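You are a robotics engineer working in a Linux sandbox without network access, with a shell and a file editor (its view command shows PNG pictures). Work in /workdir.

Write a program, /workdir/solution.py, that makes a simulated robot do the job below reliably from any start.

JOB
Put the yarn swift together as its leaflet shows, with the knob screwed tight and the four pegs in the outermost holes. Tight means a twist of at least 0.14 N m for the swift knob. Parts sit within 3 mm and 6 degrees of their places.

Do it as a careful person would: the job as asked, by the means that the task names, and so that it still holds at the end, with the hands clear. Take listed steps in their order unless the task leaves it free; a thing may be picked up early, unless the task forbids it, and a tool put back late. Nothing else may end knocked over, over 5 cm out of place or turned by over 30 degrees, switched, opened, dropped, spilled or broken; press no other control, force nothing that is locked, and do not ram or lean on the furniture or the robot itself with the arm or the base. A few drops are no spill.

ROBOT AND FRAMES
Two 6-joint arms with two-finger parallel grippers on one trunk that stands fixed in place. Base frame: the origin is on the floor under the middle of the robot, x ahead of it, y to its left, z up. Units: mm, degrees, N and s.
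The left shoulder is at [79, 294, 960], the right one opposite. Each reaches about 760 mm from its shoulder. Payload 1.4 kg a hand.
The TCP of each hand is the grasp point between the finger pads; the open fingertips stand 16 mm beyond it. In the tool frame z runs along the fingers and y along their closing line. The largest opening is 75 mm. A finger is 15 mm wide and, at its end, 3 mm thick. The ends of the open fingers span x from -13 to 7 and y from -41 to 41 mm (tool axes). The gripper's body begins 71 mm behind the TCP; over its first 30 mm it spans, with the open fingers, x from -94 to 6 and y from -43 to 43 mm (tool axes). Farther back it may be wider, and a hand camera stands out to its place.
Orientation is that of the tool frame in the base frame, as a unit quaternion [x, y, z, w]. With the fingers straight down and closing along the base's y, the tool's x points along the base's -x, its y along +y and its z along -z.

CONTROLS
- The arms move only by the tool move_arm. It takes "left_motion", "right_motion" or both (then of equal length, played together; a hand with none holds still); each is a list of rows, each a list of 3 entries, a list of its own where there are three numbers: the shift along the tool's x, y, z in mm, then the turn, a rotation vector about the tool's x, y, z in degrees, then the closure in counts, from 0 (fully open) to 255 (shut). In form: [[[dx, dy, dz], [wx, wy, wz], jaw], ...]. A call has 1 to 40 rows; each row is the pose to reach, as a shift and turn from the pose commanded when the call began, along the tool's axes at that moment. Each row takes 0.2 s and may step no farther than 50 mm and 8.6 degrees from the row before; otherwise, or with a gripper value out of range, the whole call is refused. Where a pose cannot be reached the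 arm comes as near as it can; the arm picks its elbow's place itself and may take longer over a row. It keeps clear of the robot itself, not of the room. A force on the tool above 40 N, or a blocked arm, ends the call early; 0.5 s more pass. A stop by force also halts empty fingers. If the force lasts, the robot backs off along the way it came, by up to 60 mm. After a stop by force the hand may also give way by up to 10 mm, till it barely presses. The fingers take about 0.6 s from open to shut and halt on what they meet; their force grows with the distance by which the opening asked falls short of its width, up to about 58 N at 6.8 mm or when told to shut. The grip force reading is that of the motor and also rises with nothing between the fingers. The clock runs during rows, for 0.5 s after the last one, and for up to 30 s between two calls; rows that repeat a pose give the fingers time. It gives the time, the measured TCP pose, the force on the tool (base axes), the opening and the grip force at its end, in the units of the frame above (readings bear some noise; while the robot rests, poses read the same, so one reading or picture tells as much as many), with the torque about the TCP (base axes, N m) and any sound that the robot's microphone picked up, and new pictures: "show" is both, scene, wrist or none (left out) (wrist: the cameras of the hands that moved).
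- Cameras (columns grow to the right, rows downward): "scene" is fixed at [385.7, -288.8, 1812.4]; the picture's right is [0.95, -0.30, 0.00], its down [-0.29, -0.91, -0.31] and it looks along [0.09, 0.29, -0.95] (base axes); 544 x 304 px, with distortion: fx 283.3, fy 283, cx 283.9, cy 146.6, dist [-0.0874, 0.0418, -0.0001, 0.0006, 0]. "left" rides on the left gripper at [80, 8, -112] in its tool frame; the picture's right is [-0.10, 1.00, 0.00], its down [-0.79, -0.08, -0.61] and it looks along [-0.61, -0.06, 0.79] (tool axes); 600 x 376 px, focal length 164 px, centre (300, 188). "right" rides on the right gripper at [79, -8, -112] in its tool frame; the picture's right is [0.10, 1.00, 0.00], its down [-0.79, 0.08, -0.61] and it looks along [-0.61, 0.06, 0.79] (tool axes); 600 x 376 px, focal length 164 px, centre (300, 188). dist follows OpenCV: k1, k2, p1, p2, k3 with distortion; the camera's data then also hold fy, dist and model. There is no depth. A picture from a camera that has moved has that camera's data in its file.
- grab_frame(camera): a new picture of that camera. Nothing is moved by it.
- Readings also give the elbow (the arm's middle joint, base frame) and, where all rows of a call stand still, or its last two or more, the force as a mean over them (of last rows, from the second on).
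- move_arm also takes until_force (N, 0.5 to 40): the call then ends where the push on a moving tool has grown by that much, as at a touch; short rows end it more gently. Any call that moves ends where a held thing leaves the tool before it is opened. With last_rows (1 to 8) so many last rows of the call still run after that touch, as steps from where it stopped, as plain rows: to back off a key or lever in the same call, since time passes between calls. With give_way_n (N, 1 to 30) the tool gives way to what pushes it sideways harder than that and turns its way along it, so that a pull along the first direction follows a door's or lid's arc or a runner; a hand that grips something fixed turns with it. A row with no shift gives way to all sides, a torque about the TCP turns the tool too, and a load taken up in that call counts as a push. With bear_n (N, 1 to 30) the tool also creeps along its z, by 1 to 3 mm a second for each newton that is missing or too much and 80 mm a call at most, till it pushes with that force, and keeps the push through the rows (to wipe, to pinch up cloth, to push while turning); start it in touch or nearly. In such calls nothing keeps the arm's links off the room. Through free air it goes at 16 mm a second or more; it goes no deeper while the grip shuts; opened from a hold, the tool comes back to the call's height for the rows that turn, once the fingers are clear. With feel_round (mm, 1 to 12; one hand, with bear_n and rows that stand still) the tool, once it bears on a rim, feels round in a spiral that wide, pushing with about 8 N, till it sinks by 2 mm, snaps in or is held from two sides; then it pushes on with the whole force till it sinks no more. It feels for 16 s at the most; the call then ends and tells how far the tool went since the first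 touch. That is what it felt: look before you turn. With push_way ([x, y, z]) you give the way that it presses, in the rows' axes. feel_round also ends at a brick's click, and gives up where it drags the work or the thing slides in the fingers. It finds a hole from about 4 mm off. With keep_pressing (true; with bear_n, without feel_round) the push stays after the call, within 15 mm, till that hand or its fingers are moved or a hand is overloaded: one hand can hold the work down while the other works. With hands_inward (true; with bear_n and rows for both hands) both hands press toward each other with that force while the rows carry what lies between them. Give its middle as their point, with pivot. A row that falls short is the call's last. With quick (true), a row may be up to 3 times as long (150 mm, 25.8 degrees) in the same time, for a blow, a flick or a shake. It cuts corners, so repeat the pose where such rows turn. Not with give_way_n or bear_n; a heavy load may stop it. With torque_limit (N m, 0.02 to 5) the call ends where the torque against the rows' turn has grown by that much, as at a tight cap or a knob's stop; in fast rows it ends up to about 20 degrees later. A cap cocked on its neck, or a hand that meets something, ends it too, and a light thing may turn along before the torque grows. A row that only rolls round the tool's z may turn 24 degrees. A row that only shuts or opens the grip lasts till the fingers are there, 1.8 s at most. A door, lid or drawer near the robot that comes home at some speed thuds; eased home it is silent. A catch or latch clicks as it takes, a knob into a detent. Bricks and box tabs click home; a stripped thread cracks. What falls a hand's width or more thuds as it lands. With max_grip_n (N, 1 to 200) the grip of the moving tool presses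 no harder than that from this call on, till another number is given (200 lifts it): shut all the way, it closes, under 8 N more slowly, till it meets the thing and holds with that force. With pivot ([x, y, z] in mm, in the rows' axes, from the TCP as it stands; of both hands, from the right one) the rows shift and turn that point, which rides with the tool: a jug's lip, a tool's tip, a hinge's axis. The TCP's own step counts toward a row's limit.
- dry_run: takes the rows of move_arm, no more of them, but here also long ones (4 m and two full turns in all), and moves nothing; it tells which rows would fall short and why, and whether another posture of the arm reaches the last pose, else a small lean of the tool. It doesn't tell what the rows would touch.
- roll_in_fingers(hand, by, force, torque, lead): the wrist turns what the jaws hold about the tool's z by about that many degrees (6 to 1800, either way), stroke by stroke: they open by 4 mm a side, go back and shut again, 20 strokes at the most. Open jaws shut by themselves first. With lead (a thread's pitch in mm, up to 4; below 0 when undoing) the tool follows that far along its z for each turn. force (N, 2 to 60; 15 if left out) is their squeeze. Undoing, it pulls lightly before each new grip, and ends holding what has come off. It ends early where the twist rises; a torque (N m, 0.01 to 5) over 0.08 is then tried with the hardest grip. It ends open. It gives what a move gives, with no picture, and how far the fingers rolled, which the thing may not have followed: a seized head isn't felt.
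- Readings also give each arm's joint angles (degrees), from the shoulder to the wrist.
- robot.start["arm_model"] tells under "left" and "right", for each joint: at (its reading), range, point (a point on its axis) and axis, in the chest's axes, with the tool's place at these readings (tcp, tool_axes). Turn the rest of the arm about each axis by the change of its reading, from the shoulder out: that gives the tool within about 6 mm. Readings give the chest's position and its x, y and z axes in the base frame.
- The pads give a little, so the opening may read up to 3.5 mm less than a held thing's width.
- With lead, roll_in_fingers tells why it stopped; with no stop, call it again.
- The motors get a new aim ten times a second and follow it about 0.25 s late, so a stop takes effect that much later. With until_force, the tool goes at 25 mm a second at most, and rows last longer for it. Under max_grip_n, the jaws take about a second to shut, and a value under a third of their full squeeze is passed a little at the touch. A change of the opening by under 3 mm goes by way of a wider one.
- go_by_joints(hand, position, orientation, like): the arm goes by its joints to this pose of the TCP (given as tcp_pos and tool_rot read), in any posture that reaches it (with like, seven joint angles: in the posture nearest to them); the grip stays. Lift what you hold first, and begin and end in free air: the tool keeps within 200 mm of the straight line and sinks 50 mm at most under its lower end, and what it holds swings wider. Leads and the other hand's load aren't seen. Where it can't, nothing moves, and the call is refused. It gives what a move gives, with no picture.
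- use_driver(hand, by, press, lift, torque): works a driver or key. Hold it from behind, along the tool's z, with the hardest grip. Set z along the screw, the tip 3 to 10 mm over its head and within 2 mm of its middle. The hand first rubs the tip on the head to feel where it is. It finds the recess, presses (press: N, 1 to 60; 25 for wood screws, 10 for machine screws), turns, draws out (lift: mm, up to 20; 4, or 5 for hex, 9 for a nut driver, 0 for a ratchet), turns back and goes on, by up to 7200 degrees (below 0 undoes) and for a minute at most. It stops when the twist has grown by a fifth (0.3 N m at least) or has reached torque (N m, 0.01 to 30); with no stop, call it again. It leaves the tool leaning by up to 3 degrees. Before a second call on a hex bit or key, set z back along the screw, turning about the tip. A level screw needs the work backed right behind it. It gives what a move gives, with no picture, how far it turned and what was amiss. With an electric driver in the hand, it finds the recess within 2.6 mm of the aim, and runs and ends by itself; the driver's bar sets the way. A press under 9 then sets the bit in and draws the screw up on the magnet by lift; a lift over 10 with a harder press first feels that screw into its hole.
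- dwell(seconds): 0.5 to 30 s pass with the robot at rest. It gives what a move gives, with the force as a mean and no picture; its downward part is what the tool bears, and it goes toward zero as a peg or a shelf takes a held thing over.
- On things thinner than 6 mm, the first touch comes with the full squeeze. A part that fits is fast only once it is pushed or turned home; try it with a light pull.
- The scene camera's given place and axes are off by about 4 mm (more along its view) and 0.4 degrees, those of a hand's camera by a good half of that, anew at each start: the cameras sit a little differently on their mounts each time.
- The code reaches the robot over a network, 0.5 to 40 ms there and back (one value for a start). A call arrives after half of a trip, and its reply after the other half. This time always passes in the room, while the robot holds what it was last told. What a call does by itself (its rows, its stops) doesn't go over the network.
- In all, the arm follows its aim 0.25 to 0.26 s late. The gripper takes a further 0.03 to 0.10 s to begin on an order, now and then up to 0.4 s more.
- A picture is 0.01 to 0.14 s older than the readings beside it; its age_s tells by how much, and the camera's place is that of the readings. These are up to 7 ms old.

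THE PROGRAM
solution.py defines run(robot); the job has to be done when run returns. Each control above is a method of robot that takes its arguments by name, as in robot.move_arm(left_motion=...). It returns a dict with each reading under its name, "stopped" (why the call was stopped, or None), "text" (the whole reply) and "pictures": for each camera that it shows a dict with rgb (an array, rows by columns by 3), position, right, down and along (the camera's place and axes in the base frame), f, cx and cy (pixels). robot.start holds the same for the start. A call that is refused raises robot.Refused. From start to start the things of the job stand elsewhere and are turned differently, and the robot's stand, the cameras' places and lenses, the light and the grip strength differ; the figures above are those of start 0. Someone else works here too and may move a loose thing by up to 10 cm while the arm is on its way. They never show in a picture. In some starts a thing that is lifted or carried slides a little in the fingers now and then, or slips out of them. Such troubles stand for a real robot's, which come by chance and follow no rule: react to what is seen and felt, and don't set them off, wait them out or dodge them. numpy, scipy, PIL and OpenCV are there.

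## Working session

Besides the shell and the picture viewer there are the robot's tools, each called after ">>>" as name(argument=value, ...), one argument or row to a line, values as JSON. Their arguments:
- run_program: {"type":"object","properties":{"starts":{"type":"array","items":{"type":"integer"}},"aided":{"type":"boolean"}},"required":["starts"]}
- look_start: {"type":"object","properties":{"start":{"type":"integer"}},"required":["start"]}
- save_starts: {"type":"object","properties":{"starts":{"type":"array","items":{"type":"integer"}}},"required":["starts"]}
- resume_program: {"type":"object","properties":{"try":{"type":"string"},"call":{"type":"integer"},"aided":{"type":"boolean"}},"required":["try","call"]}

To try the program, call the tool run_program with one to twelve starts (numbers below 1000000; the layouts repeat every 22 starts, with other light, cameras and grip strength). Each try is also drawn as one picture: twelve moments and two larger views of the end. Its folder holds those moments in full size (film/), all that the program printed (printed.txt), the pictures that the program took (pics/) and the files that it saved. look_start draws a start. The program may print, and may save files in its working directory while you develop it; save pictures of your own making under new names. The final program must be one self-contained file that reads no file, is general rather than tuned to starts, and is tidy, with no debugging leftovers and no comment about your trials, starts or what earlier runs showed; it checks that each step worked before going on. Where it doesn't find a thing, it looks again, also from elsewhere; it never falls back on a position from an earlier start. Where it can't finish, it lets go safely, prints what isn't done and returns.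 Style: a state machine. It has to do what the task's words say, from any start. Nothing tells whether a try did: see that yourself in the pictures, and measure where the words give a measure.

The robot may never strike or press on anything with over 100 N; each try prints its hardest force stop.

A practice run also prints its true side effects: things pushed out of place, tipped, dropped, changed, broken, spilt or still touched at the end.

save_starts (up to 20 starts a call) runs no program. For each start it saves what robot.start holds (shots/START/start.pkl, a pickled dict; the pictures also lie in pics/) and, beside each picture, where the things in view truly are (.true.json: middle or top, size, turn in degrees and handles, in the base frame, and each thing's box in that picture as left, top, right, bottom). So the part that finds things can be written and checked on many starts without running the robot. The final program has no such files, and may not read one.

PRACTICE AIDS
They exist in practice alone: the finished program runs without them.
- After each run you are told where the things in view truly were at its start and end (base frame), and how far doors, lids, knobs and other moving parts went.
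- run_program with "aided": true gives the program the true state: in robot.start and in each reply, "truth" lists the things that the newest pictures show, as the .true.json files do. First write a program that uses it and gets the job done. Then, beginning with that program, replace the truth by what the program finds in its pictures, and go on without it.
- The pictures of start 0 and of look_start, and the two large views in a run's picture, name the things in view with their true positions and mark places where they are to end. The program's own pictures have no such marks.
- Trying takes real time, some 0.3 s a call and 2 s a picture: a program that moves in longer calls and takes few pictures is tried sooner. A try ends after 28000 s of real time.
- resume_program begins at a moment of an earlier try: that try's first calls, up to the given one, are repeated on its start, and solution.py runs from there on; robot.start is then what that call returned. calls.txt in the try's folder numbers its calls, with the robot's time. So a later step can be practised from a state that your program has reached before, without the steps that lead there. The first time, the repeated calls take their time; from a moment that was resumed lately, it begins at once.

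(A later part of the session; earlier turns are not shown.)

```bash
cd /workdir && cat src/40_hand.py
```

```text
# ----------------------------------------------------------------------------------------- arms

class Kinematics:
    """The arm as its readings describe it."""

    JOINTS = [0, 1, 3, 4, 5, 6]

    def __init__(self, start, side):
        model, chest = start['arm_model'][side], frame(start['chest axes'], start['chest position'])
        self.at, self.limits, points, axes = (np.array(model[key], float)[self.JOINTS]
                                              for key in ('at', 'range', 'point', 'axis'))
        self.points, self.axes = apply(chest, points), unit(axes @ chest[:3, :3].T)
        self.tool = chest @ frame(model['tool_axes'], model['tcp'])
        self.outward = np.cross(self.axes[1], Z)
        self.wrist = self.points[4] + self.axes[4] * ((self.points[5] - self.points[4]) @ self.axes[4])
        upper, fore = self.flat(np.diff(self.points[1:4], axis=0))
        self.length, self.straight = abs(upper) + abs(fore), self.at[2] + np.angle(fore / upper, True)

    def flat(self, v):
        """Vectors in the plane of the arm, as complex numbers."""
        return v @ self.outward + 1j * v[..., 2]

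    def links(self, q):
        R = rot(self.axes * (q - self.at)[..., None])
        turns = pose(R, self.points - (R @ self.points[..., None])[..., 0])
        return np.stack(list(itertools.accumulate(np.moveaxis(turns, -3, 0), np.matmul)), -3)

    def forward(self, q):
        return self.links(q)[..., -1, :, :] @ self.tool

    def screws(self, q):
        """The joints' axes and the motion of the TCP for a radian of each."""
        links = self.links(q)
        axes = (links[..., :3, :3] @ self.axes[..., None])[..., 0]
        points = (links[..., :3, :3] @ self.points[..., None])[..., 0] + links[..., :3, 3]
        return axes, np.cross(axes, (links[..., -1:, :, :] @ self.tool)[..., :3, 3] - points)

    def inverse(self, T):
        """Joint angles with the elbow up, and the mm of reach left."""
        def angle(a, b, axis):
            return np.degrees(np.arctan2(np.cross(a, b) @ axis, b @ a))

        p, flat = self.points, self.flat
        wrist = apply(T @ inv(self.tool), self.wrist) - p[0]
        turn = wrap(bearing(wrist) - bearing(self.outward))
        back = spin(-Z, turn)
        wrist, R = (back @ wrist[..., None])[..., 0] + p[0], back @ T[..., :3, :3]
        pitch = np.angle(flat(R[..., 2]) / flat(self.tool[:3, 2]))
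        target = flat(wrist - p[1]) - flat(self.wrist - p[3]) * np.exp(1j * pitch)
        upper, fore = flat(p[2] - p[1]), flat(p[3] - p[2])
        a, b, c = abs(upper), abs(fore), abs(target)
        rise = np.angle(target) + np.arccos(np.clip((a * a + c * c - b * b) / (2 * a * c), -1, 1))
        shoulder = np.angle(upper) - rise
        elbow = np.angle(fore) - np.angle(target - a * np.exp(1j * rise)) - shoulder
        R = spin(self.axes[1], np.degrees(pitch)) @ R
        sway = angle(self.tool[:3, 2], R[..., 2], self.axes[4])
        roll = angle(self.tool[:3, 0], (spin(-self.axes[4], sway) @ R)[..., 0], self.axes[5])
        q = self.at + np.stack([turn * self.axes[0, 2], *np.degrees([shoulder, elbow, -pitch - shoulder - elbow]),
                                sway, roll], -1)
        q[..., 5] = wrap(q[..., 5])
        return q, a + b - c


class Calibration:
    """A Kalman filter for the difference between where the tool is read and where it is.

    Each joint has an offset, a scale error, play and a sag under load. The joints' errors also hold
    a shift of the tool that about cancels what the offsets do to its place. The arm's foot and the
    tool are each a little off, and a last term takes up what holds only near the present posture.
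    """

    JOINTS, SHIFT, FOOT, TOOL, LOCAL = slice(27), slice(24, 27), slice(27, 33), slice(33, 39), slice(39, 45)
    SIGMA = np.r_[np.c_[(.5, 1.2, 1.2, 3.5, 3, 3), [.4] * 6, (.2, .1, .1, .1, .1, .1), [.4] * 6].ravel(),
                  4, 4, 4, 6, 6, 4, .6, 1.2, .7, 1, 1, 1, .3, .3, .3, .8, .8, .8, .15, .15, .15]
    MIDDLE = np.array([0, 30, 75, 70, 90, 0])

    def __init__(self, kinematics):
        self.kinematics = kinematics
        spread = np.diag(self.SIGMA)
        spread[self.SHIFT, :24:4] = -np.radians(kinematics.screws(self.MIDDLE)[1].T) * self.SIGMA[:24:4]
        self.prior = spread @ spread.T
        self.x, self.cov = np.zeros(len(self.SIGMA)), self.prior

    def terms(self, q, lag):
        """The error of each joint for a unit of each unknown."""
        axes, motions = self.kinematics.screws(q)
        own = np.stack(np.broadcast_arrays(1., (q - self.MIDDLE) / 57, np.tanh(lag / .2), -motions[..., 2] / 300), -1)
        shifts = np.degrees(inv(np.concatenate([motions, axes], -1))[..., :3, :].swapaxes(-1, -2))
        return np.concatenate([(np.eye(6)[:, :, None] * own[..., None, :, :]).reshape(q.shape + (24,)), shifts], -1)

    def offsets(self, q, lag):
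        return self.terms(q, lag) @ self.x[self.JOINTS]

    def ends(self):
        origin = shift(self.kinematics.points[0])
        return origin @ twist(self.x[self.FOOT]) @ inv(origin), twist(self.x[self.TOOL] + self.x[self.LOCAL])

    def forward(self, true_q):
        foot, tool = self.ends()
        return foot @ self.kinematics.forward(true_q) @ tool

    def reading(self, true_q, lag=0., rounds=4):
        """What the joints read at these true angles, and the mm of reach that the shift uses up there."""
        straight = self.kinematics.straight
        q = np.maximum(true_q - self.x[:24:4], (-360, -360, 45, -360, 20, -360))
        for _ in range(rounds):
            terms = self.terms(q, lag)
            shifted = terms[..., self.SHIFT] @ self.x[self.SHIFT]
            plain, bend = true_q - terms[..., :24] @ self.x[:24], q[..., 2] - straight
            strength, wanted = shifted[..., 2] * bend, plain[..., 2] - straight
            bend = np.maximum((wanted + np.sqrt(np.maximum(wanted ** 2 - 4 * strength, 0))) / 2, 5)
            extra = strength / bend - shifted[..., 2]
            q = plain - shifted - np.multiply.outer(extra, (0, -.5, 1, -.5, 0, 0))
        return q, np.maximum(strength, 0) * np.radians(1) ** 2 * self.kinematics.length / 2

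    def inverse(self, T):
        """True joint angles for world poses, and the room left: mm of reach or degrees to a limit."""
        foot, tool = self.ends()
        q, reach = self.kinematics.inverse(inv(foot) @ T @ inv(tool))
        read, used = self.reading(q, rounds=2)
        low, high = self.kinematics.limits.T
        return q, np.minimum(reach - used, 2 * np.minimum(np.minimum(q, read) - low, high - np.maximum(q, read)).min(-1))

    def possible(self, true_q):
        """The nearest true joint angles that lie within the joints' ranges."""
        read = self.reading(true_q, rounds=2)[0]
        return true_q + np.clip(read, *(self.kinematics.limits + (1.5, -1.5)).T) - read

    def rates(self, q, lag):
        """The tool's motion, in its own axes, for each unknown."""
        true_q = q + self.offsets(q, lag)
        T = self.kinematics.forward(true_q)
        axes, motions = self.kinematics.screws(true_q)
        axes, motions = np.vstack([axes, np.zeros((3, 3)), np.eye(3)]), np.radians(motions)
        motions = np.vstack([motions, np.eye(3), np.radians(np.cross(np.eye(3), T[:3, 3] - self.kinematics.points[0]))])
        screws = np.c_[motions @ T[:3, :3], axes @ T[:3, :3]].T
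        return np.c_[screws[:, :6] @ self.terms(q, lag), screws[:, 6:], np.eye(6), np.eye(6)]

    def moved(self, degrees):
        fade = np.ones(len(self.x))
        fade[self.LOCAL] = np.exp(-degrees / 25 - .02)
        self.x *= fade
        self.cov = self.cov * np.outer(fade, fade) + np.diag((1 - fade ** 2 + 2e-5) * self.SIGMA ** 2)

    def learn(self, q, lag, T, cov):
        """Take over a tool pose T, known to within cov, that a fit has made of this filter's own guess."""
        for _ in range(3):
            rates = self.rates(q, lag)
            guess = rates @ self.cov @ rates.T
            gain = self.cov @ rates.T @ inv(guess)
            self.x += gain @ untwist(inv(self.forward(q + self.offsets(q, lag))) @ T)
        self.cov = self.cov - gain @ (guess - cov) @ gain.T


OPEN = 74.9
FINGERTIP = np.array([7., 0., 16.4])
MOUNTS = dict(left=(79.56, 7.84, -111.79, -28.44, -31.37, 91.79), right=(79.49, -7.8, -111.35, -30.58, -27.72, 81.09))
FINGER_OUTLINE = np.array([[11., 20.57, -61.85], [7.42, 23.96, -54.83], [6.63, 7.24, -12.75], [6.93, 1.6, 16.42],
                           [-1.26, -.07, 15.44], [-14.67, -.02, 3.84], [-50.98, 2.07, -39.08]])
FINGER_SECTIONS = [(16, -2, 3), (8, -11, 3.5), (0, -18, 5), (-13, -29, 7.5), (-27, -41, 13), (-40, -52, 18), (-55, -75, 24)]
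FINGER = np.vstack([grid(np.linspace(far, 7, 3), (0, thick), (z,)) for z, far, thick in FINGER_SECTIONS])


def on_both_fingers(points, width):
    return [(points + Y * width / 2) * (1, side, 1) for side in (-1, 1)]


def gripper_balls(width):
    """Centres and radii of balls that stand for the fingers, the body, the wrist and the camera."""
    body = grid(np.linspace(-88, 2, 6), np.linspace(-1, 1, 7) * (37 + width / 4), (-68, -92))
    rest = [(-44, 0, -120, 34), (-44, 0, -166, 38), (82, 0, -114, 24), (50, 0, -122, 10), (25, 0, -128, 10)]
    fingers = np.vstack(on_both_fingers(FINGER, width))
    return np.vstack([np.c_[fingers, np.zeros(len(fingers))], np.c_[body, np.full(len(body), 8)], rest])


class FingerView(View):
    """A picture in which the outline of the open fingers is looked for, in the tool's frame."""

    def edges(self, things, of=None):
        parts = [(points, tangents * side) for side, outline in zip((-1, 1), on_both_fingers(FINGER_OUTLINE, OPEN))
                 for points, tangents in map(Shape.segment, outline, outline[1:])]
        points, tangents = (np.vstack(column) for column in zip(*parts))
        uv, normal, _ = self.facing(points, tangents)
        return dict(point=points, uv=uv, normal=normal, owner=np.zeros(len(uv), int), weight=np.ones(len(uv)),
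                    expect=np.tile(X * .6, (len(uv), 1)))


class Hand:
    """One arm with its gripper and camera, moved in the world frame."""

    FRICTION = np.array([[-.2, -1., -.45, -.35, -.38, -.33], [.25, .62, .35, .33, .48, .33]])
    STIFFNESS = np.array([1400, 1400, 1400, 350, 250, 250])

    def __init__(self, robot, side):
        self.robot, self.side = robot, side
        self.kinematics = Kinematics(robot.start, side)
        self.calibration = Calibration(self.kinematics)
        self.node = Node(np.eye(4))
        self.mount = Node(twist(MOUNTS[side]), None, (2.2, 2.2, 2.2, .25, .25, .25))
        self.finger_views = [FingerView(robot.start['pictures'][side], self.mount)]
        self.command = self.q = self.joints_of(robot.start)
        self.jaw, self.adrift, self.strain = 0, False, np.zeros(6)
        self.load = self.hold = self.origin = None
        self.read(robot.start)

    @property
    def T(self):
        return self.node.T

    @property
    def lag(self):
        return self.command - self.q

    @property
    def true_q(self):
        return self.q + self.calibration.offsets(self.q, self.lag)

    def joints_of(self, reply):
        R = Rotation.from_quat(reply[self.side + '_tool_rot']).as_matrix()
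        return self.kinematics.inverse(pose(R, reply[self.side + '_tcp_pos']))[0]

    def read(self, reply):
        last, self.q = self.q, self.joints_of(reply)
        self.width = reply[self.side + '_width']
        self.force, self.torque = (np.array(reply[self.side + key]) for key in ('_wrist_force', '_torque'))
        self.predict(norm(self.q - last))

    def predict(self, degrees_moved):
        self.calibration.moved(degrees_moved)
        self.node.T = self.calibration.forward(self.true_q)
        rates = self.calibration.rates(self.q, self.lag)
        self.node.cov = rates @ self.calibration.cov @ rates.T

    def unsettle(self):
        """Trust the calibration less."""
        self.calibration.cov = self.calibration.cov + .05 * self.calibration.prior
        self.predict(0.)

    def limbs(self):
        """Sets of points whose hulls hold the arm's links."""
        links, cube = self.kinematics.links(self.true_q), grid(*[(-1, 1)] * 3)
        joints = [apply(link, point) for link, point in zip(links, self.kinematics.points[:5])]
        balls = gripper_balls(OPEN)
        gripper = apply(self.T, (balls[:, None, :3] + (balls[:, None, 3:] + 8) * cube).reshape(-1, 3))
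        return [np.vstack([a + 48 * cube, b + 48 * cube]) for a, b in zip(joints, joints[1:])] + [gripper]

    def measure_mount(self, picture):
        """Find where the camera sits, from the open fingers in its pictures."""
        self.finger_views.append(FingerView(picture, self.mount))
        fingers = [Node(np.eye(4))]
        align(self.finger_views[-1:], fingers, self.mount)
        fit = Fit(self.finger_views, fingers, (3, 2))
        if fit.match(*fingers) > .4:
            fit.keep()
            self.finger_views = None

    def view(self):
        """A new picture from the hand's camera, with the gripper left out."""
        picture = self.robot.grab_frame(camera=self.side)['pictures'][self.side]
        self.predict(0.)
        if self.finger_views and self.width > OPEN - 1:
            self.measure_mount(picture)
        view = View(picture, Node(self.mount.T, self.node))
        for part in (FINGER[:24], FINGER[18:]):
            for finger in on_both_fingers(part, self.width):
                view.hide(apply(self.T, finger))
        slides = max(52, self.width / 2 + 25)
        for block in (((-60, 11), (-slides, slides), (-58, -66)), ((-60, 0), (-47, 47), (-66, -105)),
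                      ((-60, -12), (-33, 33), (-95, -170))):
            view.hide(apply(self.T, grid(*block)))
        return view

    def learn(self):
        self.calibration.learn(self.q, self.lag, self.node.T, self.node.cov)

    def send(self, commands, jaws, **options):
        """Play joint commands, one a row; raises Stopped if the robot stops on the way."""
        commands = np.clip(commands, *(self.kinematics.limits + (.5, -.5)).T)
        rows, last_jaw, way = [], self.jaw, np.vstack([self.command, commands])
        tools, errors = self.kinematics.forward(way), self.calibration.offsets(way, 0.)
        for last, command, jaw, step, change in zip(way, commands, jaws, untwist(inv(tools[:-1]) @ tools[1:]),
                                                    np.diff(errors, axis=0)):
            n = int(max(norm(step[:3]) / 44, norm(step[3:]) / 7.8, abs(change).max() / .9)) + 1
            rows += [(last + (command - last) * k / n, jaw if k == n else last_jaw) for k in range(1, n + 1)]
            last_jaw = jaw
        for first in range(0, len(rows), 40):
            part, jaws = zip(*rows[first:first + 40])
            steps = untwist(inv(self.kinematics.forward(self.command)) @ self.kinematics.forward(np.array(part)))
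            motion = [[step[:3].tolist(), step[3:].tolist(), int(jaw)] for step, jaw in zip(steps, jaws)]
            reply = self.robot.move_arm(**{self.side + '_motion': motion}, **options)
            self.command, self.jaw = part[-1], jaws[-1]
            stop = reply['stopped'] or 'out of reach' in reply['text'] and 'a row fell short'
            if stop:
                self.command, self.adrift = self.joints_of(reply), True
            self.read(reply)
            if stop:
                raise Stopped(f'the {self.side} arm stopped: {stop}')

    def lead(self, path):
        """Commands for a path of true joint angles, each ahead by what friction will hold the joint back."""
        weight, middle = (WEIGHTS.get(self.load.kind, 0), apply(self.load.T, Z * 9)) if self.load else (0, np.zeros(3))
        axes, motions = self.kinematics.screws(path)
        levers = self.kinematics.forward(path)[:, None, :3, :3] @ middle
        sags = weight * (motions + np.cross(axes, levers))[..., 2] / self.STIFFNESS
        held_back, lags = np.clip(self.lag - self.strain - sags[0], *self.FRICTION * 1.8), []
        for step, sag in zip(np.diff(np.vstack([self.true_q, path]), axis=0), sags):
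            change = np.where(step > 0, self.FRICTION[1], self.FRICTION[0]) - held_back
            held_back = held_back + change * np.minimum(abs(step) / np.where(change * step > 0, .3, 1.), 1)
            lags.append(sag + held_back)
        return self.calibration.reading(path, np.array(lags))[0] + lags

    def follow(self, path, jaw=None, push=(0, 0, 0), at=None, **options):
        """Go along a path of true joint angles, with the soft joints strained so as to push with a force (N)."""
        axes, motions = self.kinematics.screws(path)
        moment = np.zeros(3) if at is None else np.cross(at - self.T[:3, 3], push)
        strain = (motions @ push + axes @ moment) / self.STIFFNESS
        commands, jaws = self.lead(path) + strain, np.broadcast_to(self.jaw if jaw is None else jaw, len(path))
        self.strain = strain[-1]
        self.send([*commands, commands[-1]], [*jaws, jaws[-1]], **options)

    def trace(self, tools, wait=0, **options):
        """Go through poses, one a row, after some rows in which only the fingers move."""
        path = self.calibration.inverse(tools)[0]
        self.follow(np.vstack([np.tile(self.true_q, (wait, 1)), path]), **options)

    def line(self, goal, speed=12., **options):
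        """Go straight to a pose, by at most `speed` mm a row."""
        step = untwist(inv(self.T) @ goal)
        shares = eased(max(norm(step[:3]) / speed, norm(step[3:]) / 4), 1)
        path, room = self.calibration.inverse(between(self.T, goal, shares))
        if room[-1] < 1 or room.min() < min(room[0], 1) - 1:
            raise Trouble(f'the {self.side} arm cannot reach that far')
        self.follow(path, **options)

    def grip(self, width, force=200., rows=4):
        self.send([self.command] * rows, [jaw_for(width)] * rows, max_grip_n=force)

    def anchor(self):
        """After a stop the commanded pose is unknown: name it anew. Only in free air."""
        T = self.kinematics.forward(self.q)
        reply = self.robot.go_by_joints(hand=self.side, position=T[:3, 3].tolist(),
                                        orientation=Rotation.from_matrix(T[:3, :3]).as_quat().tolist())
        self.command, self.adrift = self.q, False
        self.read(reply)


def jaw_for(width):
    return round(float(np.interp(width, (0, 16, 31.2, 46, OPEN), (255, 200, 150, 100, 0))))
```

```bash
cd /workdir && cat src/50_bench.py src/60_find.py
```

```text
# ------------------------------------------------------------------------- the bench and its map

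ON_PLANE = np.array([1., 1., 0., 0., 0., .4])
FREE = np.array([1., 1., 1., 1., 1., 1.])
Z_TURN = np.array([0., 0., 0., 0., 0., 1.])
FINGER_ROOM = 16.
STAND_FRONT, STAND_TOP = 155., 895.
LINE_OF_SIGHT = np.outer(np.linspace(.15, .9, 12), (80, 0, -112))


def grasps(kind):
    """Tool poses in a part's frame that pinch it, and how awkward each is."""
    shape, headings = SHAPES[kind], np.arange(0, 360, 15)
    if shape.boxes:
        offsets = np.array([20, 34, 46, 62, 80, 100])[:4 if shape.length < 300 else None]
        rolls, lifts = ((-8, 0, 8), (0, 5)) if shape.length < 300 else (np.arange(-21, 22, 3), (0,))
        offset, heading, pitch, roll, lift = grid(np.r_[-offsets, offsets], (0, 180), range(-10, 41, 10), rolls, lifts).T
    elif kind == 'peg':
        offset, heading, pitch, roll, lift = grid((0,), headings, range(10, 66, 5), (0,), (0,)).T
    else:
        offset, heading, pitch, roll, lift = grid((0,), headings, range(-24, 49, 6), (0,), (0, 4)).T
    R = spin(X, roll) @ aim(heading, pitch)
    place = np.outer(offset, X) - R @ (.5, 0, 2 if kind == 'peg' else 9)
    if kind == 'peg':
        place[:, 2] += 88
    else:
        tips = np.vstack(on_both_fingers(FINGER[:6], shape.width + FINGER_ROOM))
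        place[:, 2] = 2. + lift - (R @ tips.T)[:, 2].min(1)
    cost = (offset / 45) ** 2 + (roll / 6) ** 2 + lift / 2 + ((pitch - (35 if kind == 'peg' else 22)) / 18) ** 2
    return pose(R, place), cost


class Plan:
    """Which hand takes a part, how, and to which seat."""

    def __init__(self, hand, part, grasp, seat, cost):
        self.hand, self.part, self.grasp, self.seat, self.cost = hand, part, grasp, seat, cost


class Bench:
    """Both hands and what is known of the things before them."""

    def __init__(self, robot):
        self.robot = robot
        self.hands = [Hand(robot, side) for side in ('left', 'right')]
        self.things, self.view = {}, None

    def riders(self, part):
        """The part and all that rides on it."""
        return [thing for thing in self.things.values() if part in thing.lineage()]

    def match(self, hand, view, *sought):
        """Fit the hand and the things to a picture; `sought` ones may be far off."""
        things = list(self.things.values())
        if np.trace(hand.node.cov[3:, 3:]) > .6:
            align([view], things, hand.node)
        for thing in sought:
            align([view], things, thing)
        return Fit([view], things)

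    def age(self, hand):
        """Allow for the little that things may have moved since the last look."""
        for thing in self.things.values():
            if thing is hand.load:
                thing.T, thing.cov = hand.hold, np.zeros((6, 6))
                thing.doubt((.25, .25, 1.5, 0, 0, 0), shift(hand.T[:3, 3]))
                thing.doubt((0, 0, 0, .7, 2, .5), hand.T)
            elif thing.kind == 'lower' and thing.parent:
                thing.doubt((.1, .1, 0, .1, .1, 1))
            elif thing.kind == 'upper' and thing.parent:
                thing.doubt(Z_TURN * .5)
            elif thing.kind != 'board' and thing.parent is None:
                thing.doubt(ON_PLANE * (.7 if thing.kind == 'base' and hand.load else .15))

    def look(self, hand, part=None, doubt=None):
        """Take a picture and correct everything by it. What doesn't match is sought farther off."""
        view, sought = hand.view(), []
        self.age(hand)
        fit = self.match(hand, view)
        suspects = [(thing, Z_TURN * 12 if thing.parent else (3, 3, 0, 0, 0, 10)) for thing in fit.things
                    if thing.kind == 'base' or thing.kind == 'lower' and thing.parent is self.things.get('base')]
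        for suspect, sigma in suspects + [(part, doubt)] * bool(part):
            riders = self.riders(suspect)
            if fit.match(*riders) < .72 and (suspect is part or fit.shown(*riders) > 20):
                known = suspect.cov
                suspect.doubt(sigma, hand.T if suspect is hand.load else None)
                wider = self.match(hand, view, *sought, suspect)
                if wider.match(*riders) > fit.match(*riders) + .1:
                    fit, sought = wider, sought + [suspect]
                else:
                    suspect.cov = known
        resting = [thing for thing in fit.things if thing is not hand.load]
        around = [thing for thing in resting if thing is not part or thing.parent]

        def quality(f):
            return max((f.match(*things) for things in (around, resting) if f.shown(*things) > 12), default=f.match(*f.things))

        if quality(fit) < .65:
            hand.unsettle()
            fit = max(fit, self.match(hand, view, *sought), key=quality)
        if quality(fit) < .5:
            return None
        if hand.load in sought:
            hand.hold = fit.corrected(hand.load)
        fit.keep()
        hand.learn()
        view.node.parent, self.view = copy.copy(hand.node), view
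        return fit

    def gaps(self, points, spare=()):
        """How far points are from the table, the robot's stand and, less a margin, from the things."""
        gaps = np.minimum(points[..., 2] - TABLE_TOP, np.maximum(points[..., 0] - STAND_FRONT, points[..., 2] - STAND_TOP))
        for thing in self.things.values():
            if thing not in spare and not any(hand.load is thing for hand in self.hands):
                margin = 0 if thing.kind == 'board' else 2.5
                gaps = np.minimum(gaps, thing.shape.distance(apply(inv(thing.world()), points)) - margin)
        return gaps

    def clearance(self, tools, width, spare=(), load=None):
        """How far the gripper, with a load in it, stays from everything else at these poses."""
        balls = gripper_balls(width)
        if load:
            hull = apply(load.T, load.shape.hull())
            balls = np.vstack([balls, np.c_[hull, np.zeros(len(hull))]])
        return (self.gaps(apply(tools, balls[:, :3]), spare) - balls[:, 3]).min(-1)

    def best_plan(self, part, seats, lift, extra, variety):
        """The easiest way to take a part to one of the seats, coming from `lift` mm above it.

        The seats have extra costs. With some variety, a grasp that has failed isn't chosen over and over.
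        """
        def strain(hand, tools, height):
            room = np.minimum(hand.calibration.inverse(tools)[1], hand.calibration.inverse(above(tools, height))[1] + 1)
            return np.where(room > 4, 14 / np.maximum(room, 4), np.inf)

        holds, awkward = grasps(part.kind)
        awkward = awkward + variety * np.random.default_rng(variety).random(len(holds))
        opening, best = part.shape.width + FINGER_ROOM, None
        if part.parent is None and self.gaps(apply(above(part.world(), np.array([20, 35])), part.shape.hull()), [part]).min() < -2:
            return None
        for hand in self.hands:
            picks = part.world() @ holds
            cost = awkward + strain(hand, picks, 22)
            usable = np.flatnonzero(cost < np.inf)
            usable = usable[np.argsort(cost[usable])][:400]
            if len(usable):
                cost[usable] += 4 * (self.gaps(apply(picks[usable], LINE_OF_SIGHT), [part]).min(1) < 3)
                usable = usable[self.clearance(picks[usable], opening, [part]) > 1]
                usable = usable[np.argsort(cost[usable])][:120]
            if len(usable) == 0:
                continue
            total = cost[usable, None] + extra + strain(hand, seats @ holds[usable, None], lift)
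            for flat in np.argsort(total, None)[:300]:
                i, k = np.unravel_index(flat, total.shape)
                if total[i, k] >= (best.cost if best else np.inf):
                    break
                if self.clearance(above(seats[k] @ holds[usable[i]], 3), part.shape.width + 12, [part]) > 1:
                    best = Plan(hand, part, holds[usable[i]], k, total[i, k])
        return best

    @staticmethod
    def within_reach(hand, tools):
        """The poses, drawn toward the arm's foot as far as it takes to reach them."""
        for _ in range(5):
            inward = unit((hand.kinematics.points[0] - tools[..., :3, 3]) * (1, 1, 0))
            tools = shift(inward * np.clip(4 - hand.calibration.inverse(tools)[1], 0, 40)[..., None]) @ tools
        return tools

    def climb(self, hand, start, height):
        """True joint angles on the way up from a pose."""
        tools = self.within_reach(hand, above(start, height * np.r_[0, eased(height, 25)]))
        return hand.calibration.possible(hand.calibration.inverse(tools)[0])

    def rise(self, hand, height):
        hand.follow(self.climb(hand, hand.T, height)[1:])

    def travel(self, hand, goal, width=None):
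        """Go to a pose through free air, over the things in the way."""
        if hand.adrift:
            hand.anchor()
        top, best = max(hand.T[2, 3], goal[2, 3]), None
        for level in (0, top, top + 25, top + 50, top + 80, top + 120, top + 160):
            up, down = (self.climb(hand, T, max(level - T[2, 3], 0)) for T in (hand.T, goal))
            ends = hand.calibration.forward(np.array([up[-1], down[-1]]))
            length = max(norm(ends[1, :3, 3] - ends[0, :3, 3]), 5 * abs(down[-1] - up[-1]).max())
            probes = up[-1] + np.outer(np.linspace(0, 1, int(length / 12) + 2), down[-1] - up[-1])
            gap = self.clearance(hand.calibration.forward(probes), max(hand.width, width or 0), load=hand.load).min()
            if best is None or gap > best[0]:
                across = up[-1] + np.outer(eased(length, 36), down[-1] - up[-1])
                best = gap, np.vstack([up[1:] if level > hand.T[2, 3] else up[:0], across,
                                       down[-2::-1] if level > goal[2, 3] else down[:0]])
            if gap > 15:
                break
        if best[0] < 3:
            raise Trouble(f'there is no free way for the {hand.side} hand')
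        hand.follow(best[1], None if width is None else jaw_for(width))


# -------------------------------------------------------------------------------------- finding

BARS, DISCS = ('lower', 'upper', 'rack', 'base', 'foot'), ('spacer', 'knob', 'washer')
PEGS = ('peg1', 'peg2', 'peg3', 'peg4')
CELL = 4.
PLAN_X, PLAN_Y = np.arange(240, 841, CELL), np.arange(-720, 621, CELL)
PLAN = grid(PLAN_X, PLAN_Y)
LIGHT_WOOD, DARK_WOOD = (.25, .6, .03), (-.33, .73, -.04)
TINT_BESIDE_BOARD = dict(lower=LIGHT_WOOD, upper=LIGHT_WOOD, rack=LIGHT_WOOD, base=DARK_WOOD, foot=DARK_WOOD,
                         washer=DARK_WOOD, peg=DARK_WOOD, spacer=(.48, .33, 0), knob=(-.8, .21, -.03))


def on_plan(height):
    return np.c_[PLAN, np.full(len(PLAN), height)]


def blobs(likeness, weight, length, width, yaws, rim=14):
    """The best places for a bar or disc in a plan of the bench: score, x, y and yaw."""
    weight, likeness = (a.reshape(len(PLAN_X), -1).astype(np.float32) for a in (weight, likeness))
    reach = int((np.hypot(length, width) / 2 + rim) / CELL) + 2
    offsets = grid(*[np.arange(-reach, reach + 1) * CELL] * 2)
    scores = []
    for yaw in yaws:
        local = offsets @ spin(Z, yaw)[:2, :2]
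        out = (abs(local) - (length / 2, width / 2)).max(1) if length > width else norm(local, axis=1) - width / 2
        means = []
        for zone, least in ((out < -2, .55), ((out > 3) & (out < 3 + rim), .3)):
            kernel = (zone / zone.sum()).reshape(2 * reach + 1, -1).astype(np.float32)
            seen, found = (cv2.filter2D(a, -1, kernel, borderType=cv2.BORDER_CONSTANT) for a in (weight, weight * likeness))
            means.append(found / np.maximum(seen, least))
        scores.append(means[0] - means[1])
    score, yaw = np.max(scores, 0).ravel(), np.array(yaws)[np.argmax(scores, 0).ravel()]
    peaks = []
    while len(peaks) < 4 and score.max() > .15:
        i = score.argmax()
        peaks.append((score[i], *PLAN[i], yaw[i]))
        local = (PLAN - PLAN[i]) @ spin(Z, yaw[i])[:2, :2]
        score[(abs(local) < (length * .7, width)).all(1)] = 0
    return peaks


class Finder(Bench):
    """Finds the things in the pictures, without knowing where they are."""

    def __init__(self, robot):
        super().__init__(robot)
        picture = robot.start['pictures']['scene']
        self.given_camera = frame([picture[axis] for axis in ('right', 'down', 'along')], picture['position'])
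        self.scene_camera, self.astray = Node(self.given_camera), {}

    def scene(self):
        """A new picture from the fixed camera, with the robot's arms left out."""
        view = View(self.robot.grab_frame(camera='scene')['pictures']['scene'], self.scene_camera)
        for hand in self.hands:
            for points in hand.limbs():
                view.hide(points)
        return view

    def find_board(self, views):
        """Place the board, and the fixed camera by it; gives the share of its edges that were seen."""
        self.scene_camera.put(self.given_camera, None, 0)
        blue, weight = np.zeros((2, len(PLAN)))
        for view in views:
            uv = view.project(on_plan(BOARD_TOP))[0]
            bright, red, green = tints(view.soft)[view.pixels(uv)].T
            blue += view.shows(uv) & (bright > 4.1) & (red < -.02) & (abs(green) < .11)
            weight += view.shows(uv)
        peaks = blobs(blue / np.maximum(weight, 1), weight > 0, *2 * BOARD_HALF, np.arange(-110, -69, 2), 30)
        if not peaks or peaks[0][0] < .35:
            return 0
        _, x, y, yaw = peaks[0]
        board = self.things['board'] = Node(pose(spin(Z, yaw), (x, y, BOARD_TOP)), None, (12, 6, 0, 0, 0, 1.5), 'board')
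        self.scene_camera.doubt((1, 1, 8, .1, .1, 0))
        for node in (board, self.scene_camera):
            align(views, [board], node)
        fit = Fit(views, [board])
        fit.keep()
        board.cov, self.scene_camera.cov = np.zeros((6, 6)), np.diag([4, 4, 9, .04, .04, .04])
        return fit.match(board)

    def candidates(self, kind, views, others):
        """Places where something of the part's colour and size lies."""
        shape, board = SHAPES[kind], self.things['board']
        points = on_plan(BOARD_TOP + min(shape.height, 20) / 2)
        over_board = (abs(apply(inv(board.T), points)[:, :2]) < BOARD_HALF).all(1)
        likeness, weight, clear = np.zeros((3, len(points)))
        for view in views:
            uv, seen = view.project(points)
            free = view.shows(uv, [apply(thing.world(), thing.shape.hull()) for thing in others if thing is not board])
            tint = tints(view.soft)[view.pixels(uv)]
            if (free & over_board).sum() > 500:
                unlike = (tint - np.median(tint[free & over_board], 0) - TINT_BESIDE_BOARD[kind]) / (.24, .2, .1)
                sharpness = free * view.f * (view.node.world()[2, 3] - BOARD_TOP) / (seen ** 2).sum(1)
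                likeness += sharpness * np.exp(-(unlike ** 2).sum(1) / 2)
                weight += sharpness
        usable = (weight > .05) & (over_board | (TINT_BESIDE_BOARD[kind] is not LIGHT_WOOD))
        return blobs(likeness / (weight + 1e-6), usable, shape.length, shape.width,
                     np.arange(-90, 90, 3) if shape.boxes else [0])

    def rests(self, kind, x, y, yaw):
        """Ways in which a part may lie near a place, on the board, on the table or leaning on the board's edge."""
        shape, board, flat = SHAPES[kind], self.things['board'].T, spin(Z, yaw)
        local = apply(inv(board), np.array([x, y, 0]))[:2]
        edge = np.argmax(abs(local) - BOARD_HALF)
        outward, beyond = board[:3, edge] * np.sign(local[edge]), abs(local[edge]) - BOARD_HALF[edge]
        reach = abs(outward @ flat[:, :2]) @ (shape.length, shape.width) / 2 if shape.boxes else shape.width / 2
        half, step = shape.height / 2, BOARD_TOP - TABLE_TOP - 1
        tilts = np.geomspace(np.radians(47), np.arcsin(step / 2 / reach), 30)
        overhangs = step / np.tan(tilts) - reach * np.cos(tilts) + half * np.sin(tilts)
        ways, along = {}, 8 if shape.boxes else 3
        for change in (0, -4, 4):
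            centre = np.array([x, y, 0]) + outward * change
            if beyond + change < 1:
                ways.setdefault('board', (pose(flat, centre + Z * BOARD_TOP), (along, 3, 0, 0, 0, 1.5)))
            elif beyond + change > reach:
                ways.setdefault('table', (pose(flat, centre + Z * (TABLE_TOP + 1)), (along, 3, 1, 0, 0, 1.5)))
            else:
                tilt = np.interp(beyond + change, overhangs, tilts)
                R = spin(np.cross(Z, outward), np.degrees(tilt)) @ flat
                centre[2] = TABLE_TOP + 1 + reach * np.sin(tilt) + half * np.cos(tilt)
                ways[change] = pose(R, centre - R[:, 2] * half), (along, 2.5, 1.5, 5, 1.5 if shape.boxes else 5, 1.5)
        return [Node(T, None, sigma, kind) for T, sigma in ways.values()]

    def settle(self, part, views, others):
        """Fit a guessed part to the pictures; gives the share of its edges that they bear out."""
        align(views, others + [part], part)
        fit = Fit(views, others + [part], (3, 2), part)
        fit.keep()
        return fit.match(part) * min(fit.shown(part) / 3, 1)

    def find(self, name, views, least=1.05):
        """Look for a part all over the bench; tells whether it was found."""
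        kind, part = name.rstrip('1234'), self.things.get(name) or self.astray.get(name)
        others = [thing for thing in self.things.values() if part not in thing.lineage()]
        best, most = None, least
        for score, x, y, yaw in self.candidates(kind, views, others):
            far = part is not None and norm(part.world()[:2, 3] - (x, y)) > 150
            for guess in self.rests(kind, x, y, yaw) if score + .9 > most else ():
                merit = score + self.settle(guess, views, others) - .15 * far
                if merit > most:
                    best, most = guess, merit
        if best is None:
            return False
        if part is None:
            part = best
        elif best.shape.boxes and best.T[:3, 0] @ part.world()[:3, 0] < 0:
            best.T = best.T @ pose(spin(Z, 180))
        part.T, part.cov, part.parent = best.T, best.cov * 4, None
        self.things[name] = self.astray.pop(name, part)
        if kind == 'rack':
            for peg, x in zip(PEGS, (75, 25, -25, -75)):
                self.things.setdefault(peg, Node(shift((x, 0, 4)), part, (.3, .3, 0, .7, .7, 0), 'peg'))
        return True

    def tell_apart(self, views, *names):
        """Swap two bars of one size if their notches suit the pictures better that way."""
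        def evidence():
            fit = Fit(views, list(self.things.values()), (2,), a, b)
            return fit.shown(a, b) * (fit.match(a, b) - .6)

        a, b = (self.things[name] for name in names)
        before = evidence()
        a.T, a.cov, b.T, b.cov = b.T, b.cov, a.T, a.cov
        if evidence() < before:
            a.T, a.cov, b.T, b.cov = b.T, b.cov, a.T, a.cov

    def find_feet(self, views):
        """Measure anew how the feet lie, as they may have turned under the arms."""
        base, lower, things = self.things['base'], self.things['lower'], list(self.things.values())
        known, place = lower.cov, lower.T[:3, 3]
        lower.put(lower.world(), None, 0)
        base.doubt(Z_TURN * 18)
        align(views, things, base)
        Fit(views, things, (3, 2), base).keep()
        lower.T, lower.parent, lower.cov = pose(upright(inv(base.T) @ lower.T)[:3, :3], place), base, known

    def park(self, hand):
        """Draw a hand back; the left one no farther out than the board goes, as the room may end there."""
        end = self.things['board'].T[1, 3] + BOARD_HALF[0] if self.things else 0
        rest = pose(aim(0, 8), (285, np.clip(end, 280, 440), 970)) if hand.side == 'left' else pose(aim(-25, 8), (250, -490, 970))
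        if norm(hand.T[:3, 3] - rest[:3, 3]) > 40:
            self.travel(hand, rest)

    def survey(self):
        """Find all things and calibrate both arms by them."""
        self.things, views = {}, [self.scene()]
        self.find_board(views)
        for hand in self.hands:
            self.park(hand)
        views.append(self.scene())
        if self.find_board(views) < .4:
            raise Trouble('the parts board is not to be seen')
        for name in BARS[:2]:
            if self.find(name, views, .75):
                self.things[name].doubt(ON_PLANE * 4)
        for hand in self.hands:
            seen = list(itertools.islice(self.overlook(hand), 2))
            if len(seen) < 2:
                raise Trouble(f'the {hand.side} camera does not make out the board')
            views += seen
        self.things = dict(board=self.things['board'])
        for name in BARS + DISCS:
            if not self.find(name, views):
                self.search(name)
        self.tell_apart(views, 'lower', 'upper')
        self.tell_apart(views, 'base', 'foot')
        Fit(views, list(self.things.values()), (3, 2)).keep()

    def make_room(self, hand):
        for other in self.hands:
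            if other is not hand:
                self.park(other)

    def overlook(self, hand):
        """Yields pictures from high above the hand's half of the board."""
        side, (x, y) = 1 if hand.side == 'left' else -1, self.things['board'].T[:2, 3]
        self.make_room(hand)
        for heading, pitch, ahead, aside, height in ((20, 0, -110, 290, 970), (55, 20, -90, 190, 945),
                                                     (0, 10, -160, 200, 990), (35, -10, -40, 260, 950)):
            tool = pose(aim(-side * heading, pitch), (x + ahead, y * .7 + side * aside, height))
            self.travel(hand, self.within_reach(hand, tool), OPEN)
            if self.look(hand):
                yield self.view

    def search(self, name):
        """Look for a part in new pictures, from more and more places, the nearest first."""
        if name in self.things and not any(thing.parent is self.things[name] for thing in self.things.values()):
            self.astray[name] = self.things.pop(name)
        last = self.things.get(name) or self.astray.get(name)
        views = []
        for hand in self.hands if last and last.world()[1, 3] > 0 else self.hands[::-1]:
            for view in self.overlook(hand):
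                views.append(view)
                if len(views) > 1 and self.find(name, views + [self.scene()]):
                    return
        raise Trouble(f'the {name} is not to be found')
```

```bash
cd /workdir && cat dev/head.py dev/full.py dev/lg dev/mk dev/rp.py dev/xfail.py
```

```text
# ---- development harness (never part of the final file)
import pickle, json, os, io, sys, time
np.set_printoptions(linewidth=220, suppress=True, precision=2)
_G = globals()
class _P(pickle.Pickler):
    def persistent_id(self, o):
        if isinstance(o, type) and _G.get(o.__name__) is o and o.__module__ == _G['Node'].__module__: return ('cls', o.__name__)
        if isinstance(o, Rec): return ('robot',)
    def reducer_override(self, o):
        t = type(o)
        if _G.get(t.__name__) is t and t.__module__ == _G['Node'].__module__ and not isinstance(o, (Rec, BaseException)):
            return object.__new__, (t,), o.__dict__
        return NotImplemented
class _U(pickle.Unpickler):
    def persistent_load(self, p):
        return _G[p[1]] if p[0] == 'cls' else self.robot
def save_state(obj, name):
    with open(name, 'wb') as f: _P(f).dump(obj)
def load_state(name, robot):
    u = _U(open(name, 'rb')); u.robot = robot; return u.load()
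def _pack(r):
    r = dict(r)
    r['pictures'] = {k: dict(p, rgb=cv2.imencode('.png', p['rgb'])[1]) for k, p in (r.get('pictures') or {}).items()}
    return r
def _unpack(r):
    r = dict(r)
    r['pictures'] = {k: dict(p, rgb=cv2.imdecode(p['rgb'], 1)) for k, p in r['pictures'].items()}
    return r
class Rec:
    "records all replies; counts calls"
    def __init__(self, robot, n=0):
        self.r, self.start, self.Refused, self.n, self.last = robot, robot.start, robot.Refused, n, robot.start
        self.f = open('replies.pkl', 'wb'); pickle.dump((n, 'start', {}, _pack(robot.start)), self.f); self.truth = {}; self.spent = {}
    def __getattr__(self, name):
        def call(**kw):
            t0 = time.time(); r = getattr(self.r, name)(**kw); self.n += 1; self.last = r; self.spent[name] = self.spent.get(name, 0) + time.time() - t0
            pickle.dump((self.n, name, kw, _pack(r)), self.f); self.f.flush()
            for t in r.get('truth') or []: self.truth[t['name']] = t
            if r.get('stopped'): print('  STOP', self.n, r['text'][:300])
            return r
        return call
def read_replies(path):
    out = []
    with open(path, 'rb') as f:
        try:
            while True: out.append(pickle.load(f))
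        except EOFError: return out
class Replay(Rec):
    class Refused(Exception): pass
    def __init__(self, path, n=0):
        self.log = {x[0]: x for x in read_replies(path)}; self.n = max(n, min(self.log)); self.start = self.last = _unpack(self.log[self.n][3]); self.truth = {}
    def __getattr__(self, name):
        def call(**kw):
            self.n += 1
            if self.n not in self.log or self.log[self.n][1] != name: raise SystemExit(f'replay ends at {self.n} {name}')
            self.last = _unpack(self.log[self.n][3])
            for t in self.last.get('truth') or []: self.truth[t['name']] = t
            return self.last
        return call
def overlay(view, things, z=2):
    im = view.rgb.copy(); im[view.hidden > 0] *= .8
    im = cv2.resize(im.astype(np.uint8)[:, :, ::-1], None, fx=z, fy=z, interpolation=cv2.INTER_CUBIC)
    e = view.edges(things)
    if len(e['uv']):
        off, sc = view.measure(e, 2); good = ((abs(off) < 1) & (sc > .25)).any(1)
        for p, g in zip(e['uv'], good):
            cv2.circle(im, tuple(np.round(((p + .5) * z - .5) * 16).astype(int)), 9, (0, 255, 0) if g else (0, 0, 255), -1, cv2.LINE_AA, 4)
    return im
OVERLAY = [None]
def draw_fit(f):
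    if OVERLAY[0] is not None:
        os.makedirs(OVERLAY[0][1], exist_ok=True)
        cv2.imwrite(f'{OVERLAY[0][1]}/{OVERLAY[0][0].n:04d}.jpg', overlay(f.views[-1], f.things)[::-1, ::-1], [1, 92])
_keep = Fit.keep
def _keep2(self):
    _keep(self)
    if not isinstance(self.views[0], FingerView): draw_fit(self)
Fit.keep = _keep2
def true_things(s):
    T = {}
    for ss in (s % 22, s % 22 + 22):
        for c in ('scene', 'left', 'right'):
            p = f'/workdir/shots/{ss}/pics/000_{c}.true.json'
            if os.path.exists(p):
                for t in json.load(open(p))['things']: T.setdefault((t['name'], round(t['centre'][0]) if t['name'] == 'swift arm' else 0), t)
    return T
def things_from_truth(s):
    T = true_things(s)
    lo = min((t for t in T.values() if t['name'] == 'swift arm'), key=lambda t: t['centre'][0])
    c = np.array(lo['centre']) + [-65, -30, -9]; th = {}
    B = th['board'] = Node(pose(spin(Z, -90), c), None, 0, 'board')
    th['rack'] = Node(shift((-255, -50, 0)), B, 0, 'rack')
    th['base'] = Node(pose(spin(Z, -45), c + [-50, 0, 0]), None, ON_PLANE, 'base')
    th['lower'] = Node(pose(spin(Z, -90), c + [65, 30, 0]), None, ON_PLANE, 'lower')
    th['upper'] = Node(pose(spin(Z, -90), c + [126, -30, 0]), None, ON_PLANE, 'upper')
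    for i in range(4): th[f'peg{i}'] = Node(shift((-180 - 50 * i, -50, 4)), B, (.3, .3, 0, 1, 1, 0), 'peg')
    for t in T.values():
        n = t['name'].split()[-1]
        if n in ('foot', 'spacer', 'washer', 'knob'):
            th[n] = Node(pose(spin(Z, t['yaw']), (*t['centre'][:2], t['centre'][2] - SHAPES[n].height / 2)), None, ON_PLANE if not t['tilt'] else (2, 2, 2, 15, 15, 1), n)
    return th
def start_number():
    return int(os.getcwd().split('start')[-1])
def tw(T): return untwist(T).round(2)
import builtins, traceback
_LOG = open('log.txt', 'w')
def log(*a): builtins.print(*a, file=_LOG); _LOG.flush()
def say(*a): builtins.print(*a); log(*a)
def _true(self, part, c):
    ts = [t for t in self.robot.last.get('truth') or [] if t['name'].split()[-1] == part.kind or t['name'] == 'swift arm' and part.kind == ('upper' if t['tilt'] > 90 else 'lower')]
    if not ts: return ''
    t = min(ts, key=lambda t: norm(t['centre'] - c)); return f" TRUE d{(c - t['centre']).round(1)} y{t['yaw']:.0f} t{t['tilt']}"
LOOK = Bench.look
def _look(self, hand, part=None, *a, **kw):
    f = LOOK(self, hand, part, *a, **kw); fr = sys._getframe(1); part = part or hand.load
    if fr.f_code.co_name == 'sight': fr = fr.f_back
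    o = f"{self.robot.n:4d} {hand.side[0]} {fr.f_code.co_name:9s} " + ('FAIL' if f is None else f'{f.match(*f.things):.2f}') + f" {hand.T[:3,3].round(0)} F{hand.force.round(0)} w{hand.width}"
    if part is not None and f is not None and part in f.things:
        W = part.world(); c = apply(W, Z * part.shape.height / 2)
        o += f" {part.kind} {f.match(part):.2f}/{f.shown(part):.0f} {c.round(1)} y{bearing(W[:3,0]):.1f} t{lean(W):.1f}" + _true(self, part, c)
    if hand.load and fr.f_code.co_name != 'pick' and self.holder: o += f" miss{untwist(inv(self.holder.world()) @ hand.load.world() @ inv(self.place)).round(1)[3:]}{(apply(inv(self.holder.world()), hand.load.world()[:3,3]) - self.place[:3,3]).round(1)}"
    log(o); return f
Bench.look = _look
def desc(p):
    if p is None: return 'NONE'
    G=p.grasp; return f"{p.part.kind} {p.hand.side[0]} c{p.cost:4.1f} off{G[0,3]:4.0f} z{G[2,3]:.0f} pitch{np.degrees(np.arcsin(-G[2,0])):3.0f} roll{np.degrees(np.arcsin(G[2,1])):3.0f} seat{p.seat:2d}"
def _t(self): return self.robot.last.get('t') or self.robot.__dict__.get('tt', 0)
def _state(name):
    old = getattr(Job, name)
    def state(self):
        if name in ('choose', 'insert', 'recover'):
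            v, t = self.view, self.trouble; self.view = None
            self.trouble = None; self.saved = (name, str(t), getattr(t, 'part', None)); save_state(self, f'state_{self.robot.n}.pkl'); self.view, self.trouble = v, t
        if name != 'choose': log(f'== {self.robot.n} t{_t(self)} {name} {self.step}')
        try: return old(self)
        except (Trouble, self.robot.Refused) as e:
            say(f'!! {self.robot.n} {self.step}/{name}: {str(e)[:150]}', [f.name for f in traceback.extract_tb(e.__traceback__)[2:5]]); raise
        finally:
            if name == 'begin' and 'board' in self.things: log(report(self, start_number()))
    setattr(Job, name, state)
for _n in 'begin choose fetch bring_in_reach insert verify screw_down inspect recover withdraw give_up'.split(): _state(_n)
def _note(cls, name, f):
    old = getattr(cls, name)
    def m(self, *a, **k):
        r = old(self, *a, **k); log(f'{self.robot.n:4d}   {name}', f(self, r, *a)); return r
    setattr(cls, name, m)
_note(Job, 'planned', lambda s, r: desc(s.plan))
_note(Worker, 'wiggle', lambda s, r, h, seat, *a: f'{s.miss(h, seat)[:3].round(1)} F{h.force}')
_note(Worker, 'feel', lambda s, r, h, seat, *a: f'{s.miss(h, seat)[:3].round(1)} F{h.force}')
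_note(Worker, 'stroke', lambda s, r, *a: r) if 0 else 0
_note(Worker, 'turn_arms', lambda s, r, a: f"{a:.0f} skew {s.skew():.1f}")
_note(Finder, 'find', lambda s, r, n, *a: f"{n} {r} " + (f"{s.things[n].T[:3,3].round(0)} y{bearing(s.things[n].T[:3,0]):.0f} t{lean(s.things[n].T):.0f}" if r else ''))
_send = Hand.send
def send(self, *a, **k):
    _send(self, *a, **k); self.robot.tt = self.robot.last['t']; fr = sys._getframe(1)
    while fr.f_code.co_name in ('follow', 'trace', 'line', 'grip', 'rise'): fr = fr.f_back
    snd = [l for l in self.robot.last['text'].split('\n') if not l.startswith(('left', 'right', 'chest', 't:')) and l.strip()]
    if snd: log(f'{self.robot.n:4d}   {fr.f_code.co_name} TEXT', str(snd)[:200])
    if fr.f_code.co_name == 'tighten' and 'push' not in k and self.width < 40: log(f'{self.robot.n:4d}   twist {self.torque[2]} F{self.force}')
Hand.send = send
def report(b, s):
    th = things_from_truth(s); B = b.things['board'].T; W = th['board'].T @ inv(B)
    o = f'board {(B[:2,3]-th["board"].T[:2,3]).round(0)} {bearing(B[:3,0])+90:.1f} '
    for n in BARS + DISCS:
        if n not in b.things: o += f'| {n} NONE '; continue
        if n not in th: o += f'| {n} ?? '; continue
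        c = lambda T: apply(T, Z * min(SHAPES[n].height, 22) / 2)
        d = c(W @ b.things[n].world()) - c(th[n].world())
        if norm(d) > 2.5: o += f'| {n} {d.round(0)} '
        if lean(b.things[n].T) > 2: o += f'({n} {lean(b.things[n].T):.0f}) '
    return o
RESUME = None
_note(Worker, 'pull', lambda s, r, p: r)
def run(robot):
    if RESUME:
        path = RESUME[start_number()]
        n = int(path.split('_')[-1].split('.')[0]); robot = Rec(robot, n); b = load_state('/workdir/runs/' + path, robot)
        b.__dict__.setdefault('moves', collections.Counter())
        name, text, part = b.saved; b.trouble = Lost(part) if part else Trouble(text); b.begin = getattr(b, name)
    else:
        robot = Rec(robot); b = Job(robot)
    OVERLAY[0] = (robot, 'ov'); t = time.time()
    b.run(); say('END', b.left_to_do(), dict(b.failures), f'real {time.time() - t:.0f} cpu {time.process_time():.0f}')
#!/bin/bash
# condensed log: state lines with the kinds of calls between them
python - "$@" <<'PY'
import sys,glob,re,itertools
for a in sys.argv[1:]:
  for p in sorted(glob.glob(f'/workdir/runs/{a}*/log.txt')):
    print(p.split('/')[-2]); cur=None; out=[]
    for l in open(p):
        w=l.split()
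        if l.startswith('=='): out.append([f"{w[1]} {w[2]} {w[3]} {w[4]}:",[]])
        elif l.startswith('!!') or l.startswith('END') or l.startswith('board'): out.append([l.strip()[:150],[]])
        elif len(w)>2 and out:
            k=w[2] if w[1] in 'lr' else w[1]
            if k=='planned': k='('+' '.join(w[3:]).replace(' ','')[:28]+')' if w[2]!='NONE' else 'NONE'
            if 'FAIL' in w: k+='FAIL'
            if k=='twist': k='tw'
            if k!='find' and k!='overlook' and k!='verify': out[-1][1].append(k)
    line=''
    for h,ks in out:
        s=' '.join(k+(str(n) if n>1 else '') for k,n in ((k,len(list(g))) for k,g in itertools.groupby(ks)))
        if 'screw_down' in h: s=f"{ks.count('tighten')} strokes"
        if ' verify ' in h and not s: continue
        if ' insert ' in h: line+=' >'+h.split()[0]+' '+s; continue
        if line: print(line)
        line=h+' '+s
    print(line)
PY
#!/bin/bash
cd /workdir; cat src/*.py "$@" > solution.py
"usage: rp.py RUN [extra.py]  : replays solution.py on the recorded replies"
import sys, glob, os
d=sorted(glob.glob(f'/workdir/runs/{sys.argv[1]}*'))[0]
os.makedirs('/tmp/rp/x_start'+d.split('start')[-1],exist_ok=True); os.chdir('/tmp/rp/x_start'+d.split('start')[-1])
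_src=d+'/solution.py' if os.environ.get('OLD') else '/workdir/solution.py'
exec(compile(open(_src).read(),_src,'exec'))
_n=int(os.environ.get('FROM',0)); _R=Replay(d+'/replies.pkl',_n); _R.spent={}
if _n: RESUME={start_number(): os.path.basename(d)+f'/state_{_n}.pkl'}
def _init(self,robot,n=0): pass
Rec.__new__=lambda cls,*a: _R if cls is Rec else object.__new__(cls)
Replay.__init__=_init
for f in sys.argv[2:]: exec(open('/workdir/'+f).read())
run(_R)
_m = Bench.match
def _match(self, hand, view, *sought):
    f = _m(self, hand, view, *sought)
    if self.robot.n in WATCH:
        print(self.robot.n, [s.kind for s in sought], {t.kind: (round(f.match(t), 2), round(f.shown(t))) for t in f.things if f.shown(t) > 3})
        for node in f.nodes: node.fix = f.roots[f.nodes.index(node)] @ f.x.reshape(-1, 6)[f.nodes.index(node)]
        os.makedirs('/tmp/rp/ov', exist_ok=True); cv2.imwrite(f'/tmp/rp/ov/{self.robot.n:04d}.jpg', overlay(view, f.things)[::-1, ::-1])
        for node in f.nodes: node.fix = np.zeros(6)
    if self.robot.n > max(WATCH): raise SystemExit
    return f
Bench.match = _match
WATCH = eval(os.environ['WATCH'])
```

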